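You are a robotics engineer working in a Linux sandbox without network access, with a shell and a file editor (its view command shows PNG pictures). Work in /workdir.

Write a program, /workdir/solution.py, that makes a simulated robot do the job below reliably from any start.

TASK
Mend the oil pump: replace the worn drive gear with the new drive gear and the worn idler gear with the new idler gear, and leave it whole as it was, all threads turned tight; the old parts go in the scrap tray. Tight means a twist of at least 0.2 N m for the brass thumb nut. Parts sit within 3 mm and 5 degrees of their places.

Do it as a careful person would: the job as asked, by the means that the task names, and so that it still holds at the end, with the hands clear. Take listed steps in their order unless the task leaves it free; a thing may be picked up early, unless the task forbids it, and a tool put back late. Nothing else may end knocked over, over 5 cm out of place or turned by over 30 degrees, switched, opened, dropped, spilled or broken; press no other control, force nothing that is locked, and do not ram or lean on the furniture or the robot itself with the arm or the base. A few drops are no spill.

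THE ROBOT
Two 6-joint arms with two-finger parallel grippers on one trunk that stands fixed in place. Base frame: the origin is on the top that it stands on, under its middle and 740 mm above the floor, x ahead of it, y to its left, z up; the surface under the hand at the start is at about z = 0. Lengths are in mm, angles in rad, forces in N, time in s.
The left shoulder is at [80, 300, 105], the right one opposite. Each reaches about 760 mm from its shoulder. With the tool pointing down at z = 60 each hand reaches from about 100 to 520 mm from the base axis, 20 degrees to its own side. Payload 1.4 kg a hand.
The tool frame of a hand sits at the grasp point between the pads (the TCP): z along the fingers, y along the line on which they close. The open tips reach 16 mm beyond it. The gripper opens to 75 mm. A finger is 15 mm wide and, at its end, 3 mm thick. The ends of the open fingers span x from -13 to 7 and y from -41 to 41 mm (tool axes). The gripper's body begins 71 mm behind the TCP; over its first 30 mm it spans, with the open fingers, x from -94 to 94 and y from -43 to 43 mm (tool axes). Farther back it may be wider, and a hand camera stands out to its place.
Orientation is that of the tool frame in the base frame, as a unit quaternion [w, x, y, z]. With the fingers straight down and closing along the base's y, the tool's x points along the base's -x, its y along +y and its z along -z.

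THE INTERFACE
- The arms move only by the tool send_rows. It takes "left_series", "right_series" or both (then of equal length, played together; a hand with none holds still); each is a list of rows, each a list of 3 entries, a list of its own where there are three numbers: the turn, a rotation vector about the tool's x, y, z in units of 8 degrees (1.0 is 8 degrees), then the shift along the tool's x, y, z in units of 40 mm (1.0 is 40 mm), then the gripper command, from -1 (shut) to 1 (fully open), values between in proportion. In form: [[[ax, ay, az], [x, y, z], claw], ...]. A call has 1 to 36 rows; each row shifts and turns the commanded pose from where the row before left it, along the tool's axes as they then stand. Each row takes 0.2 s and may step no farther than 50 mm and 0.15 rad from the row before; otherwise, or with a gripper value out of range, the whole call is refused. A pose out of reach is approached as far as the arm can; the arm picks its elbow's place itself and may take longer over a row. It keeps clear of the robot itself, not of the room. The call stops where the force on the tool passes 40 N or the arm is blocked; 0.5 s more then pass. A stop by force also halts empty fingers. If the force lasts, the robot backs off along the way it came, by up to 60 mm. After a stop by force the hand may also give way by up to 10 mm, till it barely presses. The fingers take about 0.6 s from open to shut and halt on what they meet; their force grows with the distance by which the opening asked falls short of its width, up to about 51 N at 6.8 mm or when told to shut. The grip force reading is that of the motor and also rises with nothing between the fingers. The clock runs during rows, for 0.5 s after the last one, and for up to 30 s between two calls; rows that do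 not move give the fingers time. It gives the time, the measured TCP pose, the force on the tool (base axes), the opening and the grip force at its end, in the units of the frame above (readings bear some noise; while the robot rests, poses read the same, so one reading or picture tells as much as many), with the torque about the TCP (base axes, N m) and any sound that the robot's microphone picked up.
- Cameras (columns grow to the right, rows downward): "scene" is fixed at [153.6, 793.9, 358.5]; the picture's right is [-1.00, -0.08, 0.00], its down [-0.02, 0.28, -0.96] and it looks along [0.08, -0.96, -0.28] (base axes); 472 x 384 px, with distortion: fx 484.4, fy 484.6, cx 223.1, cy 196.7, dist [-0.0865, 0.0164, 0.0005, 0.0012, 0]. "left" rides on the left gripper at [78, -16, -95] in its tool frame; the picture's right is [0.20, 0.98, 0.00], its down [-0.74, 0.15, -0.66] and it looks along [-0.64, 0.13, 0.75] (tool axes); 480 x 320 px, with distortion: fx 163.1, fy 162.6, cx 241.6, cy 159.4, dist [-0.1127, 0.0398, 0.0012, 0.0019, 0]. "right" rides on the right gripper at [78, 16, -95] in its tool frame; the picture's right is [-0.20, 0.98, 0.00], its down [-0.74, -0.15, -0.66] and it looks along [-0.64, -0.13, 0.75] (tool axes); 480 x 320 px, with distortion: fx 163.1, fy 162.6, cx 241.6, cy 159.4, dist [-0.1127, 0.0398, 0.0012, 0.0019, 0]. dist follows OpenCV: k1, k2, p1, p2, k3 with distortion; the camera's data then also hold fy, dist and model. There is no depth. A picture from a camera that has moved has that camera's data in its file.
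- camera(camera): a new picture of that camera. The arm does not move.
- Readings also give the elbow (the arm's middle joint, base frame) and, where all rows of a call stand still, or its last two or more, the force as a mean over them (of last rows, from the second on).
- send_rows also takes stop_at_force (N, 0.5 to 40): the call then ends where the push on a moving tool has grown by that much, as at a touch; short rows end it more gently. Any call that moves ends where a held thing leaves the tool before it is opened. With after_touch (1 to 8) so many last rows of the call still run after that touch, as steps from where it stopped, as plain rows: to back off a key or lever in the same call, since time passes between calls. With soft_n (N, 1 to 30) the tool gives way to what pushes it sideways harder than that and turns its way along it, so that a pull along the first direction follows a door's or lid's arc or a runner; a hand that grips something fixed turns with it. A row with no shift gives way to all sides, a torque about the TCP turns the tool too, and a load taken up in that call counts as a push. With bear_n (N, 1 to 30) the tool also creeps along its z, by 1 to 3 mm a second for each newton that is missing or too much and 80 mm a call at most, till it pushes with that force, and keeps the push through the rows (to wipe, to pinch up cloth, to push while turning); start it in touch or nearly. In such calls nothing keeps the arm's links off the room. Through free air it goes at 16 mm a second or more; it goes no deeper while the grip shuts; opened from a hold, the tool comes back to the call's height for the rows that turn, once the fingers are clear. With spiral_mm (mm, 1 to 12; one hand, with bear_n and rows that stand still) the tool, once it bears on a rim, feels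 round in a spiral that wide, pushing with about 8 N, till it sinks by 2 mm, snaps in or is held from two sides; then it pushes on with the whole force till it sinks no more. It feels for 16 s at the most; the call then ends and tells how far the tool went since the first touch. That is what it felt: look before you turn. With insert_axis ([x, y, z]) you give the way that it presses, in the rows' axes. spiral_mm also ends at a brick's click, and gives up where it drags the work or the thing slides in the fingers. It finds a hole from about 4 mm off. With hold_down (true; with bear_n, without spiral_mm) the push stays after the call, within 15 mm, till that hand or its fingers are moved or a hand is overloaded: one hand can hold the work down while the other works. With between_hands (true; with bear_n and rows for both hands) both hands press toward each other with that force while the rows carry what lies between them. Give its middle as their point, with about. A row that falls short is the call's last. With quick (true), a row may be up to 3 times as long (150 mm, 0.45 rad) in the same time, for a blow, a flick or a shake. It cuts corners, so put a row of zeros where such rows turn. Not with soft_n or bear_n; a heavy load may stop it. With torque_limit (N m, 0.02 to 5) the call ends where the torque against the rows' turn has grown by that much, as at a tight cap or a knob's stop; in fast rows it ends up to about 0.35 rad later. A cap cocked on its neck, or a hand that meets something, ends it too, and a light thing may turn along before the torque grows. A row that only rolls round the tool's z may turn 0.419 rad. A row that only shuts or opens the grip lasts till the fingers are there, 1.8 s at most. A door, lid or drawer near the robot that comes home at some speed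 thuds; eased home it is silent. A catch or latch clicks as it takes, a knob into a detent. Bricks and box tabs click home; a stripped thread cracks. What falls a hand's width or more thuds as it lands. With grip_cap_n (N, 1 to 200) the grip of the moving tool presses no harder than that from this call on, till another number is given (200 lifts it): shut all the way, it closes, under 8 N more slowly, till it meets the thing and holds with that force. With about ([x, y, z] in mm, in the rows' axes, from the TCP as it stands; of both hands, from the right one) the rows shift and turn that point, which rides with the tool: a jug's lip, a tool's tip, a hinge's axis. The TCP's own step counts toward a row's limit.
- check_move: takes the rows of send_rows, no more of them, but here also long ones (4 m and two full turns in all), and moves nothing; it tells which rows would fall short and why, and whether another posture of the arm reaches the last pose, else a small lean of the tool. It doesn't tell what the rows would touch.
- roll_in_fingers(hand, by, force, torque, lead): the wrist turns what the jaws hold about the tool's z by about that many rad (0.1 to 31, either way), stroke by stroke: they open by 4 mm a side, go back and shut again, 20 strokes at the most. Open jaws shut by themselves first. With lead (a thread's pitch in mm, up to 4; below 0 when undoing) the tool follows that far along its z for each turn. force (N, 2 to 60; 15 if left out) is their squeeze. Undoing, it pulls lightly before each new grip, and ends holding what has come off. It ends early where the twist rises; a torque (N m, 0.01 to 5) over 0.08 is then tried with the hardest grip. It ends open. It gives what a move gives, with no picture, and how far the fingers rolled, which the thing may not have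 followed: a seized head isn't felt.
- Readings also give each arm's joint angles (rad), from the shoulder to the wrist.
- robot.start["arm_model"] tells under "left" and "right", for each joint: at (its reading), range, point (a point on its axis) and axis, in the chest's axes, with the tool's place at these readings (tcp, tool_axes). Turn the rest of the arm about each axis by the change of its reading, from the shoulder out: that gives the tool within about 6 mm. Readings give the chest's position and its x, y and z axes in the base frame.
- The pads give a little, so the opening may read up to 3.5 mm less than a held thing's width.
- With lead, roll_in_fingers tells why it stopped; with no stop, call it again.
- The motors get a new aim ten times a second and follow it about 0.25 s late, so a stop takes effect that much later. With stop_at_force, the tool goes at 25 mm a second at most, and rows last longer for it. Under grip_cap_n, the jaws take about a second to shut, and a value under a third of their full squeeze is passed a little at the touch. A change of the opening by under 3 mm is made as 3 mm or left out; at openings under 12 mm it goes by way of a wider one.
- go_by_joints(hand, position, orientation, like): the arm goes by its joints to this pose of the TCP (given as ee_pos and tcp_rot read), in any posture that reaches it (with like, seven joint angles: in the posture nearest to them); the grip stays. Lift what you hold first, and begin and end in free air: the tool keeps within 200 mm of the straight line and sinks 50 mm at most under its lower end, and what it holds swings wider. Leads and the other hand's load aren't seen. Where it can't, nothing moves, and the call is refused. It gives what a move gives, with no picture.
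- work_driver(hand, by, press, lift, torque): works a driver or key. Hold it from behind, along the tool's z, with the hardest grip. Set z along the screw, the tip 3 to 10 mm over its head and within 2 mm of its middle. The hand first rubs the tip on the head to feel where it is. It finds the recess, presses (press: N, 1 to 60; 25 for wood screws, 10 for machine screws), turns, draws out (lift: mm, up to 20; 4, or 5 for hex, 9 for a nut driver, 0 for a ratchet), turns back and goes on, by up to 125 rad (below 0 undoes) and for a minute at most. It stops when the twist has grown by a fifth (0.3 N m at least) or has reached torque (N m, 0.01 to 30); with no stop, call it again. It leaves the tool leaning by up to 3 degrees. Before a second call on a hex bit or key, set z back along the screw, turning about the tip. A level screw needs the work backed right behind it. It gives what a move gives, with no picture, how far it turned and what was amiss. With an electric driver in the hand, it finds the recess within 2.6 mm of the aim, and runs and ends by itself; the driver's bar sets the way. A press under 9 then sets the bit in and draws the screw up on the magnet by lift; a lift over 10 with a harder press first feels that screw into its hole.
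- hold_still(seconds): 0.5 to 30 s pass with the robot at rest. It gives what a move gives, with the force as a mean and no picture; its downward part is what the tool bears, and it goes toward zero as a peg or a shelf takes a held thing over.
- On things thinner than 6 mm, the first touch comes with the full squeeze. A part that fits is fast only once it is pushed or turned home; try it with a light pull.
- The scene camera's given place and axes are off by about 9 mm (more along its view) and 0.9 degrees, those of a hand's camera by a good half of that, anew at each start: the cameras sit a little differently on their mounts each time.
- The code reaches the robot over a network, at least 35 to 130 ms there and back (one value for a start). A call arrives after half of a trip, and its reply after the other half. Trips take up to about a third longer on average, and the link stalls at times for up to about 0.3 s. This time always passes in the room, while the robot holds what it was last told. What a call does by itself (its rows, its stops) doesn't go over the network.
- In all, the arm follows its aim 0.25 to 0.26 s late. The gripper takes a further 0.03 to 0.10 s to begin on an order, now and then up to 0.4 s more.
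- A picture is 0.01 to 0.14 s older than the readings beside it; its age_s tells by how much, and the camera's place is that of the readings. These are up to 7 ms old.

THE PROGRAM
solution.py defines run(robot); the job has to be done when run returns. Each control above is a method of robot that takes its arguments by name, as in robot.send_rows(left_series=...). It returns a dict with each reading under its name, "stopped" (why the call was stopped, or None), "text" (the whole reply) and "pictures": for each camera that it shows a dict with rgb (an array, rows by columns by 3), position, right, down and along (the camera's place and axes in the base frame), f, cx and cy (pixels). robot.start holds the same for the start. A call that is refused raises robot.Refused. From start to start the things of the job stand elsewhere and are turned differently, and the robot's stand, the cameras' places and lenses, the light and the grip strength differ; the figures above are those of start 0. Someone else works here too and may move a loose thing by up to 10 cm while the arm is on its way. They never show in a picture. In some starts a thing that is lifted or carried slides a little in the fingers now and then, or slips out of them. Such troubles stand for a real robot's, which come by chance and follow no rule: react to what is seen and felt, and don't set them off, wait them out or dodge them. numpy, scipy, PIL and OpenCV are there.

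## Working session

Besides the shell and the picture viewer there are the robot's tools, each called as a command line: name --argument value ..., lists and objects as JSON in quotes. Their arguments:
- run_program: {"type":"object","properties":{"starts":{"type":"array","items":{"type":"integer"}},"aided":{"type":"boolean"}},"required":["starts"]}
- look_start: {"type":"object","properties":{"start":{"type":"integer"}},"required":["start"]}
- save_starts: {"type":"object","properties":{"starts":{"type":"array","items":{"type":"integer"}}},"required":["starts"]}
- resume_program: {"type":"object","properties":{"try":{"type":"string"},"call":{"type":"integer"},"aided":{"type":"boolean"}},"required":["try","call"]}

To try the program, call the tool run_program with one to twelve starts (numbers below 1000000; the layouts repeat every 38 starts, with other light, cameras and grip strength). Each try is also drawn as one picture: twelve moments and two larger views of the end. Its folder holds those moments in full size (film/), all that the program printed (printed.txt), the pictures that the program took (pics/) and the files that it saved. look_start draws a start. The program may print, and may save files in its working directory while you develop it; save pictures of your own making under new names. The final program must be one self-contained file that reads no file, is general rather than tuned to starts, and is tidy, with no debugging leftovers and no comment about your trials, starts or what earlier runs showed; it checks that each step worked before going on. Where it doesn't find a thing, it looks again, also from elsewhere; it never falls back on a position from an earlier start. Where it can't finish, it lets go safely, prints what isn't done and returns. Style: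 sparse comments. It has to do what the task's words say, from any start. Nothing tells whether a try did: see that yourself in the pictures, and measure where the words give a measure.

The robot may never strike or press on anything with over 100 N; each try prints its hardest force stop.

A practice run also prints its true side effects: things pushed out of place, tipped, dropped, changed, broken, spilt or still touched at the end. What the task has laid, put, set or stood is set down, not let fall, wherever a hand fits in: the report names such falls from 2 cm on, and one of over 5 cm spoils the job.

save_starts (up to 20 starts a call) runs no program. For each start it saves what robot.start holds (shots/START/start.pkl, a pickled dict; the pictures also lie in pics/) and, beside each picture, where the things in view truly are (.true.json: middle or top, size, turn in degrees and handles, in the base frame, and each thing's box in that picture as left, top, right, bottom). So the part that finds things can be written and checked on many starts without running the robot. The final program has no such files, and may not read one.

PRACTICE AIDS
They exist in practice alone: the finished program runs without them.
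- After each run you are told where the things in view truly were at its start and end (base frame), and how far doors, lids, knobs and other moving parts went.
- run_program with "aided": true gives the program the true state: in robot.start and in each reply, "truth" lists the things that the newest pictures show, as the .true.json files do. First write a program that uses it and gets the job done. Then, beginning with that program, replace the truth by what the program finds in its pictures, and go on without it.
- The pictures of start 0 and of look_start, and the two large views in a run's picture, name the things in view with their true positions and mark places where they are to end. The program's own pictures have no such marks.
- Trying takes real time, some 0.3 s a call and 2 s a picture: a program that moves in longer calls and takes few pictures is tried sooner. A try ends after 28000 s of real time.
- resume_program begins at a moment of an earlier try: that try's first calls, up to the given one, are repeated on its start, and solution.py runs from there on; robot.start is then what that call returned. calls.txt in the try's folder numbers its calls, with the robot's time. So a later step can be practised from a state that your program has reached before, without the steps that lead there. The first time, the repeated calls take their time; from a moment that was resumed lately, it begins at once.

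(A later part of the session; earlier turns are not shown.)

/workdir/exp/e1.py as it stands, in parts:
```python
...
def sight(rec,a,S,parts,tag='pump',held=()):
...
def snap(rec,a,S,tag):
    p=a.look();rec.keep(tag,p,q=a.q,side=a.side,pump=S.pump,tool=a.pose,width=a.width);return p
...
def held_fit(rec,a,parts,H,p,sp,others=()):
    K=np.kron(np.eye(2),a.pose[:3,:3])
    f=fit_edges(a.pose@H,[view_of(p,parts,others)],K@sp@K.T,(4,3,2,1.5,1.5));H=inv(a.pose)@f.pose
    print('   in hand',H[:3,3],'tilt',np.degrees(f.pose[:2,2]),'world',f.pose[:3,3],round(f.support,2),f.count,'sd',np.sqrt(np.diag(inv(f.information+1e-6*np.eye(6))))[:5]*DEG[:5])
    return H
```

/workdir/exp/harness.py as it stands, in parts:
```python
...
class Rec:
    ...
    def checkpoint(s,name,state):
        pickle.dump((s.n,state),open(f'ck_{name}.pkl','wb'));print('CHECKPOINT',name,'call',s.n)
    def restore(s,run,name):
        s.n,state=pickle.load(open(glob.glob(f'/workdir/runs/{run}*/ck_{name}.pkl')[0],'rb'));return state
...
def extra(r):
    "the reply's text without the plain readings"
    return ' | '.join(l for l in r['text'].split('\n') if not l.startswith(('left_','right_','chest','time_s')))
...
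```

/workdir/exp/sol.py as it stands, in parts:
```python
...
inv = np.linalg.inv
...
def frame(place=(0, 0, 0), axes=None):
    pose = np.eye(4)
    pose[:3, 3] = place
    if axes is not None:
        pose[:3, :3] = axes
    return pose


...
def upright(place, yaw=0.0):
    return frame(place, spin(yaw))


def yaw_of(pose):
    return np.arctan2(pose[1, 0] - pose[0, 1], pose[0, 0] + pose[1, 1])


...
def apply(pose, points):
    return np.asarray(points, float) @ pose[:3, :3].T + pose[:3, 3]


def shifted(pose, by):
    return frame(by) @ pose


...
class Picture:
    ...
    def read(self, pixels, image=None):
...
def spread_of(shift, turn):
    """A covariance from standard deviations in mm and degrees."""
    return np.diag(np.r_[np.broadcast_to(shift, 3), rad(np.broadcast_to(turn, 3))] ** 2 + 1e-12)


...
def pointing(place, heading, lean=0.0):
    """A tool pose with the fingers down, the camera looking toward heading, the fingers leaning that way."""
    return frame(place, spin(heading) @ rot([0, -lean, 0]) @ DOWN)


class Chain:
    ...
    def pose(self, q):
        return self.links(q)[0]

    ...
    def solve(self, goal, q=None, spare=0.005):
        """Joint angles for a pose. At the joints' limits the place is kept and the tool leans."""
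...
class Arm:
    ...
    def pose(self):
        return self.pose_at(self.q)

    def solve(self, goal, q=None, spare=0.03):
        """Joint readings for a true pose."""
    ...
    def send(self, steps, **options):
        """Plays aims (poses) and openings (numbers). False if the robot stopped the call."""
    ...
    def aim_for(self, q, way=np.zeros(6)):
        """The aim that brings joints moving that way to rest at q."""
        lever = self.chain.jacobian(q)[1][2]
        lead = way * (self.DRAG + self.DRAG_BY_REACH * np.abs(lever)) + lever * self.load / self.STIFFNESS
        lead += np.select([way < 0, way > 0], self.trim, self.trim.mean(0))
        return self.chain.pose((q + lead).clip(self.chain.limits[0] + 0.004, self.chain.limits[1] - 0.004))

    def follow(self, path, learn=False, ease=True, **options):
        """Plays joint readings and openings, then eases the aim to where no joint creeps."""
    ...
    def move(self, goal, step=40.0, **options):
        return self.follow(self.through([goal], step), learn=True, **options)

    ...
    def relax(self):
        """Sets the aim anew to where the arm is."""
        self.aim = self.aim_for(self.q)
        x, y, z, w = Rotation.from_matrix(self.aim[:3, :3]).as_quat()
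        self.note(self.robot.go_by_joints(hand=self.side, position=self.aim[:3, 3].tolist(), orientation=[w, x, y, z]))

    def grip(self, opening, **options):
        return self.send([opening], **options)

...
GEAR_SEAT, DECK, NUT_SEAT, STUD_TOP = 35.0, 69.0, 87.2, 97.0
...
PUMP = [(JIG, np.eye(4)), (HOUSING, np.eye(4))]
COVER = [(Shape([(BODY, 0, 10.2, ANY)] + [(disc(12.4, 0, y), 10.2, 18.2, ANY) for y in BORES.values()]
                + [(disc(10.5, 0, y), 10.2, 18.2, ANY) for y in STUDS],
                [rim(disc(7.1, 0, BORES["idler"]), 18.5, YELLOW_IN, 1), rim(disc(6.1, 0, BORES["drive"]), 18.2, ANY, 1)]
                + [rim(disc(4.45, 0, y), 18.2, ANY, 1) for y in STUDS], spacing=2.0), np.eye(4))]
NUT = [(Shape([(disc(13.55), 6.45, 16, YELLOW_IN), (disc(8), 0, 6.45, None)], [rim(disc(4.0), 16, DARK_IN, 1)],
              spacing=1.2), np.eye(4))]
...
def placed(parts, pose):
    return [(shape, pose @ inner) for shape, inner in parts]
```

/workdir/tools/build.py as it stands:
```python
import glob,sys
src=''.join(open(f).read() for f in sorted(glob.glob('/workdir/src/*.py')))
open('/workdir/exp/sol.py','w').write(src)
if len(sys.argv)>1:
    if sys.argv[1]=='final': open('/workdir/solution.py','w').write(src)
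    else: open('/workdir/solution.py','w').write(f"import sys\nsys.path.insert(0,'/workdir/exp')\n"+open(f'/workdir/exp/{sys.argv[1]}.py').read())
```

```bash
cd /workdir && cat runs/025_start0/printed.txt | cut -c1-260 | head -30
```

```text
nut [ 327.48 -263.85   -1.56] 1.0
nut [ 326.91 -263.73   -1.76] 0.9528301886792453
nut [ 326.12 -263.5    -1.58] 0.9716981132075472
[-1.68  0.57 19.57]
[524 747.8] grip r [ 324.92 -263.49   18.16]  F [0.5, -0.4, 0.8] [0.02, -0.03, 0.03] w 26.5 51.3 
   in hand [-1.78 -0.02 19.79] tilt [0.68 0.11] world [ 326.72 -263.03   22.67] 0.97 87 sd [1.2  0.65 1.17 2.97 2.82]
      truth brass thumb nut [331.0, -320.0, 8.0] yaw -91.0 tilt 0 [0.0, 16.0]
      truth brass thumb nut [326.0, -262.0, 33.0] yaw -48.0 tilt 0 [25.0, 41.0]
   sight hover [ 0.58 -0.18 -0.01 -0.26 -0.32 -0.02] exp [1.15 1.12 0.8  0.18 0.19 0.2 ] 0.72 533
   in hand [-1.74 -0.03 19.95] tilt [-0.18  0.36] world [ 270.68 -164.04  116.37] 0.78 87 sd [0.9  1.56 1.48 4.37 3.67]
   sight hover [ 0.28 -0.2  -0.31 -0.33 -0.18  0.  ] exp [0.49 0.5  0.51 0.11 0.11 0.13] 0.73 520
   in hand [-1.8  -0.07 20.05] tilt [0.29 0.21] world [ 269.89 -163.49  106.53] 0.9 87 sd [0.82 1.24 1.26 3.12 3.29]
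      truth brass thumb nut [268.0, -162.0, 116.0] yaw 70.0 tilt 0 [108.0, 124.0]
CHECKPOINT nut call 532
[0. 0. 0.] [ -0.59   0.12 100.11   0.15  -0.05]
press [ 1.48  0.11 93.66 -0.3   0.07] [0.9 1.6 7.1]
   sight hover [ 0.94 -0.76 -0.37 -0.36 -0.31 -0.04] exp [0.55 0.56 0.5  0.12 0.12 0.13] 0.68 498
   in hand [-1.77 -0.05 20.05] tilt [-0.38  0.35] world [ 272.05 -162.99   93.2 ] 0.9 87 sd [0.78 1.22 1.28 2.71 2.84]
[ 0.54 -0.02 93.2  -0.38  0.35]
      truth brass thumb nut [270.0, -162.0, 103.0] yaw 70.0 tilt 0 [95.0, 111.0]
turned [-1.9  -0.48 92.52  0.05 -0.3 ] [1.8 1.8 0.5] right joints allow a turn about the tool's z of: [0.349, -4.014]
      truth brass thumb nut [270.0, -162.0, 102.0] yaw -126.0 tilt 0 [94.0, 110.0]
pull [-2.22 -0.34 92.54  0.59  0.42] [-3.2 -0.7 -6.5]
   sight hover [-1.36 -1.   -1.66 -0.56 -0.02  0.15] exp [1.32 1.02 0.84 0.18 0.22 0.21] 0.82 515
   in hand [-1.78 -0.06 20.03] tilt [ 0.1  -0.16] world [ 272.18 -162.86   93.72] 0.85 87 sd [0.64 1.3  1.28 2.57 2.8 ]
[ 0.39 -0.23 93.72  0.1  -0.16]
{'name': 'brass thumb nut', 'centre': [331.0, -320.0, 8.0], 'size': [27.0, 27.0, 16.0], 'yaw': -91.0, 'tilt': 0, 'foot_top_z': [0.0, 16.0]}
CHECKPOINT started call 539
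0 93.0 [ -5.94 -10.44  91.63 -13.17 -32.57] 777.1 [0.12, -0.06, -0.02] 0.0 .0] | stopped in row 2 (right hand): the torque grew by the amount asked; the commanded pose is now the measured one
   sight hover [-0.85 -0.48  0.04  0.18  0.06  0.13] exp [1.21 1.09 1.23 0.16 0.26 0.21] 0.56 706
```

```bash
cd /workdir && cat > exp/x15.py <<'E'
from e1 import *
@guarded
def run(rec):
    arms,S,H=rec.restore('025','started');a=arms['right']
    parts=PUMP+placed(COVER,frame([0,0,DECK]));sp=spread_of([1.5,.5,1],[.3,1.5,0])
    y=-62;lo,hi=-1.2,2.2
    def at(z,h,d=np.zeros(3)):
        g=pointing([0,0,0],h)@H
        return upright(apply(S.pump,[0,y,z])+d,yaw_of(g))@inv(H)
    def err():
        g=inv(S.pump)@a.pose@H;return np.r_[g[:3,3]-[0,y,0],np.degrees(g[:2,2])]
    def look():
        p=sight(rec,a,S,parts,'hover',placed(NUT,H));return held_fit(rec,a,NUT,H,p,sp)
    def turn(h0,h1,z0,z1,rate,d=np.zeros(3)):
        n=int(np.ceil(abs(h1-h0)/rate));q=None;P=[]
        for s in np.linspace(0,1,n+1)[1:]:
            q=a.solve(at(z0+s*(z1-z0),h0+s*(h1-h0),d),q);P.append(q)
        return P
    z=94.3;tot=hi-lo
    for i in range(14):
        dz=(hi-lo)/2/np.pi*1.25
        back=turn(lo,hi,z,z,.4);a.follow([45.]+back+back[-1:]+[0.],quick=True,ease=False);t0=a.reply['right_torque'];q0=a.q[5]
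        if z<88.6: rec.checkpoint(f'near{i}',(arms,S,H))
        ok=a.follow(turn(hi,lo,z,z-dz,.3 if z>89 else .1),quick=z>89,torque_limit=.15);z-=dz;tot+=abs(a.q[5]-q0)
        print(i,round(z,1),'turns',round(tot/2/np.pi,2),err(),a.reply['time_s'],t0,a.reply['right_torque'],a.width,extra(a.reply)[58:])
        if not ok and z<89: break
    H=look();print(err());print([t for t in rec.raw_truth if 'nut' in t['name']][-1])
    rec.checkpoint('seated',(arms,S,H))
    q=a.q.copy();way=np.array([0,0,0,0,0,np.sign(a.q[5]-q0)])
    for k in range(1,13):
        a.send([a.aim_for(q+way*.025*k,way)]*3);print(k,'j6',round((a.q[5]-q[5])*way[5]*1e3),a.reply['right_torque'],a.reply['right_force'],extra(a.reply)[58:])
        if k%3==0: snap(rec,a,S,'tight');print([t for t in rec.raw_truth if 'nut' in t['name']][-1])
    a.relax();a.grip(45.);a.move(shifted(a.pose,[0,0,30]),8)
E
python3 tools/build.py x15
```

```text
(no output)
```

resume_program --try "025_start0" --call 539 --aided true

```text
start 0: the program ran to its end; ended at 918 s after 48 calls; force stops 0; side effects: none; picture: runs/026_start0/film.png
truly, at the start (base frame, mm): new drive gear middle [261.0, 268.0, 34.0], turned -5.0 degrees; new idler gear middle [192.0, -234.0, 25.0], turned -59.0 degrees; pump cover middle [270.0, -100.0, 79.0], turned -90.0 degrees; brass thumb nut middle [270.0, -38.0, 95.0], turned -90.0 degrees; brass thumb nut middle [270.0, -162.0, 95.0], turned -90.0 degrees; worn drive gear middle [270.0, -84.0, 69.0], turned -90.0 degrees; scrap tray middle [203.0, -424.0, 15.0], turned -101.0 degrees; leaflet middle [521.0, -12.0, 133.0], turned -102.0 degrees
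truly, at the end (base frame, mm): new drive gear middle [270.0, -84.0, 69.0], turned -54.0 degrees; pump cover middle [269.0, -100.0, 79.0], turned -90.0 degrees; brass thumb nut middle [270.0, -162.0, 95.0], turned 58.0 degrees; worn drive gear middle [233.0, -421.0, 38.0], turned -136.0 degrees; worn idler gear middle [174.0, -421.0, 29.0], turned -117.0 degrees; scrap tray top [203.0, -424.0, 4.0], turned -101.0 degrees; leaflet middle [521.0, -12.0, 133.0], turned -102.0 degrees; scrap tray middle [203.0, -424.0, 15.0], turned -101.0 degrees; exhaust valve box middle [10.0, -500.0, 14.0], turned -96.0 degrees
21, -0.03] 26.5 3.84]
6 89.6 turns 3.96 [ 0.39 -0.79 89.63 -0.29  0.44] 831.2 [0.21, -0.3, -0.07] [0.14, -0.32, 0.05] 26.3 3.84]
7 88.9 turns 4.45 [ 0.2   0.02 89.11 -0.18  0.06] 840.0 [0.18, -0.3, -0.05] [0.09, -0.27, -0.01] 26.9 3.84]
8 88.2 turns 4.94 [ 0.51 -0.5  88.35 -0.29  0.43] 854.1 [0.24, -0.28, -0.05] [-0.14, -0.17, -0.02] 26.3 3.84]
CHECKPOINT near9 call 559
9 87.5 turns 5.43 [ 0.35 -0.75 87.7  -0.29  0.43] 871.3 [0.19, -0.24, -0.06] [0.03, -0.15, -0.05] 26.6 3.84]
CHECKPOINT near10 call 562
10 86.9 turns 5.92 [ 0.56 -1.65 86.68 -0.23  0.55] 887.8 [0.15, -0.11, -0.07] [-0.03, -0.09, 0.01] 26.3 3.84]
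CHECKPOINT near11 call 565
11 86.2 turns 6.3 [ 1.12 -0.26 86.13 -1.2   0.1 ] 899.2 [0.22, -0.34, -0.05] [-0.11, 0.12, -0.43] 26.3 3.142] | stopped in row 30 (right hand): the torque grew by the amount asked; the commanded pose is now the measured one
   sight hover [ 0.01 -0.02 -0.72 -0.35 -0.29  0.09] exp [1.16 0.92 0.73 0.16 0.2  0.2 ] 0.81 691
   in hand [-1.6  -0.06 19.9 ] tilt [-0.72 -0.13] world [ 272.79 -162.97   86.39] 0.85 86 sd [1.15 0.97 1.27 2.93 2.73]
[ 0.84 -0.56 86.39 -0.72 -0.13]
{'name': 'brass thumb nut', 'centre': [270.0, -162.0, 95.0], 'size': [27.0, 27.0, 16.0], 'yaw': 64.0, 'tilt': 0, 'foot_top_z': [87.0, 103.0]}
CHECKPOINT seated call 568
1 j6 6 [0.18, -0.07, 0.28] [0.0, -1.6, 0.0] 3.316]
2 j6 9 [0.22, -0.12, 0.39] [-1.1, -1.9, -0.2] 3.316]
3 j6 31 [0.18, -0.12, 0.45] [-0.2, -2.2, 0.0] 3.316]
{'name': 'brass thumb nut', 'centre': [270.0, -162.0, 95.0], 'size': [27.0, 27.0, 16.0], 'yaw': 63.0, 'tilt': 0, 'foot_top_z': [87.0, 103.0]}
4 j6 47 [0.11, -0.13, 0.53] [-0.9, -2.7, -0.3] 3.316]
5 j6 65 [0.27, -0.13, 0.51] [0.5, -3.0, -0.4] 3.316]
6 j6 91 [0.26, -0.15, 0.56] [0.9, -3.3, 1.6] 3.316]
{'name': 'brass thumb nut', 'centre': [270.0, -162.0, 95.0], 'size': [27.0, 27.0, 16.0], 'yaw': 61.0, 'tilt': 0, 'foot_top_z': [87.0, 103.0]}
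7 j6 110 [0.29, -0.17, 0.57] [-0.2, -3.4, 0.8] 3.316]
8 j6 130 [0.34, -0.22, 0.61] [-1.0, -3.2, -0.5] 3.491]
9 j6 149 [0.39, -0.21, 0.58] [-1.3, -5.3, 0.0] 3.491]
{'name': 'brass thumb nut', 'centre': [270.0, -162.0, 95.0], 'size': [27.0, 27.0, 16.0], 'yaw': 59.0, 'tilt': 0, 'foot_top_z': [87.0, 103.0]}
10 j6 170 [0.37, -0.22, 0.69] [0.2, -4.1, 1.9] 3.491]
11 j6 198 [0.37, -0.19, 0.69] [-0.3, -4.5, 0.9] 3.491]
12 j6 223 [0.33, -0.23, 0.59] [-1.2, -4.2, 0.6] 3.491]
{'name': 'brass thumb nut', 'centre': [270.0, -162.0, 95.0], 'size': [27.0, 27.0, 16.0], 'yaw': 58.0, 'tilt': 0, 'foot_top_z': [87.0, 103.0]}
```

```bash
cd /workdir && cat runs/026_start0/printed.txt | cut -c1-260 | head -16
```

```text
0 93.6 turns 1.03 [ 0.4   0.48 93.71 -0.34  0.17] 780.8 [0.15, -0.26, -0.07] [0.08, -0.26, 0.02] 26.7 3.84]
1 92.9 turns 1.52 [ 0.9  -1.03 93.04 -0.45  0.39] 789.4 [0.19, -0.2, -0.07] [0.11, -0.3, 0.05] 26.3 3.84]
2 92.3 turns 2.01 [ 0.41 -0.21 92.14 -0.29  0.01] 797.2 [0.13, -0.19, -0.05] [0.05, -0.3, 0.0] 26.5 3.84]
3 91.6 turns 2.49 [-0.18  0.44 91.59 -0.18  0.15] 805.6 [0.24, -0.33, -0.05] [0.03, -0.24, 0.03] 26.5 3.84]
4 90.9 turns 2.99 [ 0.61 -0.56 90.76 -0.2   0.14] 814.1 [0.16, -0.26, -0.07] [0.1, -0.25, -0.01] 26.7 3.84]
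5 90.2 turns 3.48 [ 0.06 -0.03 89.71 -0.05  0.09] 823.0 [0.13, -0.16, -0.08] [0.11, -0.21, -0.03] 26.5 3.84]
6 89.6 turns 3.96 [ 0.39 -0.79 89.63 -0.29  0.44] 831.2 [0.21, -0.3, -0.07] [0.14, -0.32, 0.05] 26.3 3.84]
7 88.9 turns 4.45 [ 0.2   0.02 89.11 -0.18  0.06] 840.0 [0.18, -0.3, -0.05] [0.09, -0.27, -0.01] 26.9 3.84]
8 88.2 turns 4.94 [ 0.51 -0.5  88.35 -0.29  0.43] 854.1 [0.24, -0.28, -0.05] [-0.14, -0.17, -0.02] 26.3 3.84]
CHECKPOINT near9 call 559
9 87.5 turns 5.43 [ 0.35 -0.75 87.7  -0.29  0.43] 871.3 [0.19, -0.24, -0.06] [0.03, -0.15, -0.05] 26.6 3.84]
CHECKPOINT near10 call 562
10 86.9 turns 5.92 [ 0.56 -1.65 86.68 -0.23  0.55] 887.8 [0.15, -0.11, -0.07] [-0.03, -0.09, 0.01] 26.3 3.84]
CHECKPOINT near11 call 565
11 86.2 turns 6.3 [ 1.12 -0.26 86.13 -1.2   0.1 ] 899.2 [0.22, -0.34, -0.05] [-0.11, 0.12, -0.43] 26.3 3.142] | stopped in row 30 (right hand): the torque grew by the amount asked; the commanded pose is now the measured one
   sight hover [ 0.01 -0.02 -0.72 -0.35 -0.29  0.09] exp [1.16 0.92 0.73 0.16 0.2  0.2 ] 0.81 691
```

```bash
cd /workdir && python3 - <<'E'
s=open('exp/x15.py').read()
s=s.replace("rec.restore('025','started')","rec.restore('026','near11')")
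s=s[:s.index("    z=94.3")]+'''    z=86.6
    def nut(): snap(rec,a,S,'tight');print([t for t in rec.raw_truth if 'nut' in t['name']][-1])
    q0=a.q[5];a.follow(turn(hi,lo,z,z,.42),quick=True,ease=False,torque_limit=.15);print(a.q[5]-q0,a.reply['right_torque'],extra(a.reply));nut()
    for rate in (.1,.42):
        a.grip(45.);a.move(at(z,0));a.follow(turn(0,hi,z,z,.4)+[0.],quick=True,ease=False);nut()
        q0=a.q[5];a.follow(turn(hi,hi-2,z,z,rate),quick=True,ease=False);print(a.q[5]-q0,a.reply['right_torque'],a.reply['right_force'],extra(a.reply));nut()
    a.grip(45.);a.move(shifted(a.pose,[0,0,30]),8)
'''
open('exp/x16.py','w').write(s)
E
python3 tools/build.py x16
```

```text
(no output)
```

resume_program --try "026_start0" --call 565 --aided true

```text
start 0: the program ran to its end; ended at 915 s after 17 calls; force stops 0; side effects: none; picture: runs/027_start0/film.png
truly, at the start (base frame, mm): new drive gear middle [261.0, 268.0, 34.0], turned -5.0 degrees; new idler gear middle [192.0, -234.0, 25.0], turned -59.0 degrees; pump cover middle [270.0, -100.0, 79.0], turned -90.0 degrees; brass thumb nut middle [270.0, -38.0, 95.0], turned -90.0 degrees; brass thumb nut middle [270.0, -162.0, 95.0], turned -90.0 degrees; worn drive gear middle [270.0, -84.0, 69.0], turned -90.0 degrees; scrap tray middle [203.0, -424.0, 15.0], turned -101.0 degrees; leaflet middle [521.0, -12.0, 133.0], turned -102.0 degrees
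truly, at the end (base frame, mm): new drive gear middle [270.0, -84.0, 69.0], turned -54.0 degrees; pump cover middle [269.0, -100.0, 79.0], turned -90.0 degrees; brass thumb nut middle [331.0, -320.0, 8.0], turned -91.0 degrees; brass thumb nut middle [270.0, -162.0, 95.0], turned 52.0 degrees; worn drive gear middle [233.0, -421.0, 38.0], turned -136.0 degrees; worn idler gear middle [174.0, -421.0, 29.0], turned -117.0 degrees; scrap tray top [203.0, -424.0, 4.0], turned -101.0 degrees; scrap tray middle [203.0, -424.0, 15.0], turned -101.0 degrees; leaflet middle [521.0, -12.0, 133.0], turned -102.0 degrees; exhaust valve box middle [10.0, -500.0, 14.0], turned -96.0 degrees
2.4398489007258637 [-0.13, 0.09, -0.63] right joints allow a turn about the tool's z of: [1.222, -3.142] | stopped in row 10 (right hand): the torque grew by the amount asked; the commanded pose is now the measured one
{'name': 'brass thumb nut', 'centre': [270.0, -162.0, 95.0], 'size': [27.0, 27.0, 16.0], 'yaw': 58.0, 'tilt': 0, 'foot_top_z': [87.0, 103.0]}
{'name': 'brass thumb nut', 'centre': [270.0, -162.0, 95.0], 'size': [27.0, 27.0, 16.0], 'yaw': 61.0, 'tilt': 0, 'foot_top_z': [87.0, 103.0]}
1.665656919091601 [-0.05, -0.06, 0.77] [-0.7, 2.6, 0.2] right joints allow a turn about the tool's z of: [1.745, -2.618]
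{'name': 'brass thumb nut', 'centre': [270.0, -162.0, 95.0], 'size': [27.0, 27.0, 16.0], 'yaw': 52.0, 'tilt': 0, 'foot_top_z': [87.0, 103.0]}
{'name': 'brass thumb nut', 'centre': [270.0, -162.0, 95.0], 'size': [27.0, 27.0, 16.0], 'yaw': 52.0, 'tilt': 0, 'foot_top_z': [87.0, 103.0]}
1.6282464835514705 [0.03, 0.08, 0.71] [3.0, 1.0, 2.4] right joints allow a turn about the tool's z of: [1.745, -2.618]
{'name': 'brass thumb nut', 'centre': [270.0, -162.0, 95.0], 'size': [27.0, 27.0, 16.0], 'yaw': 52.0, 'tilt': 0, 'foot_top_z': [87.0, 103.0]}
```

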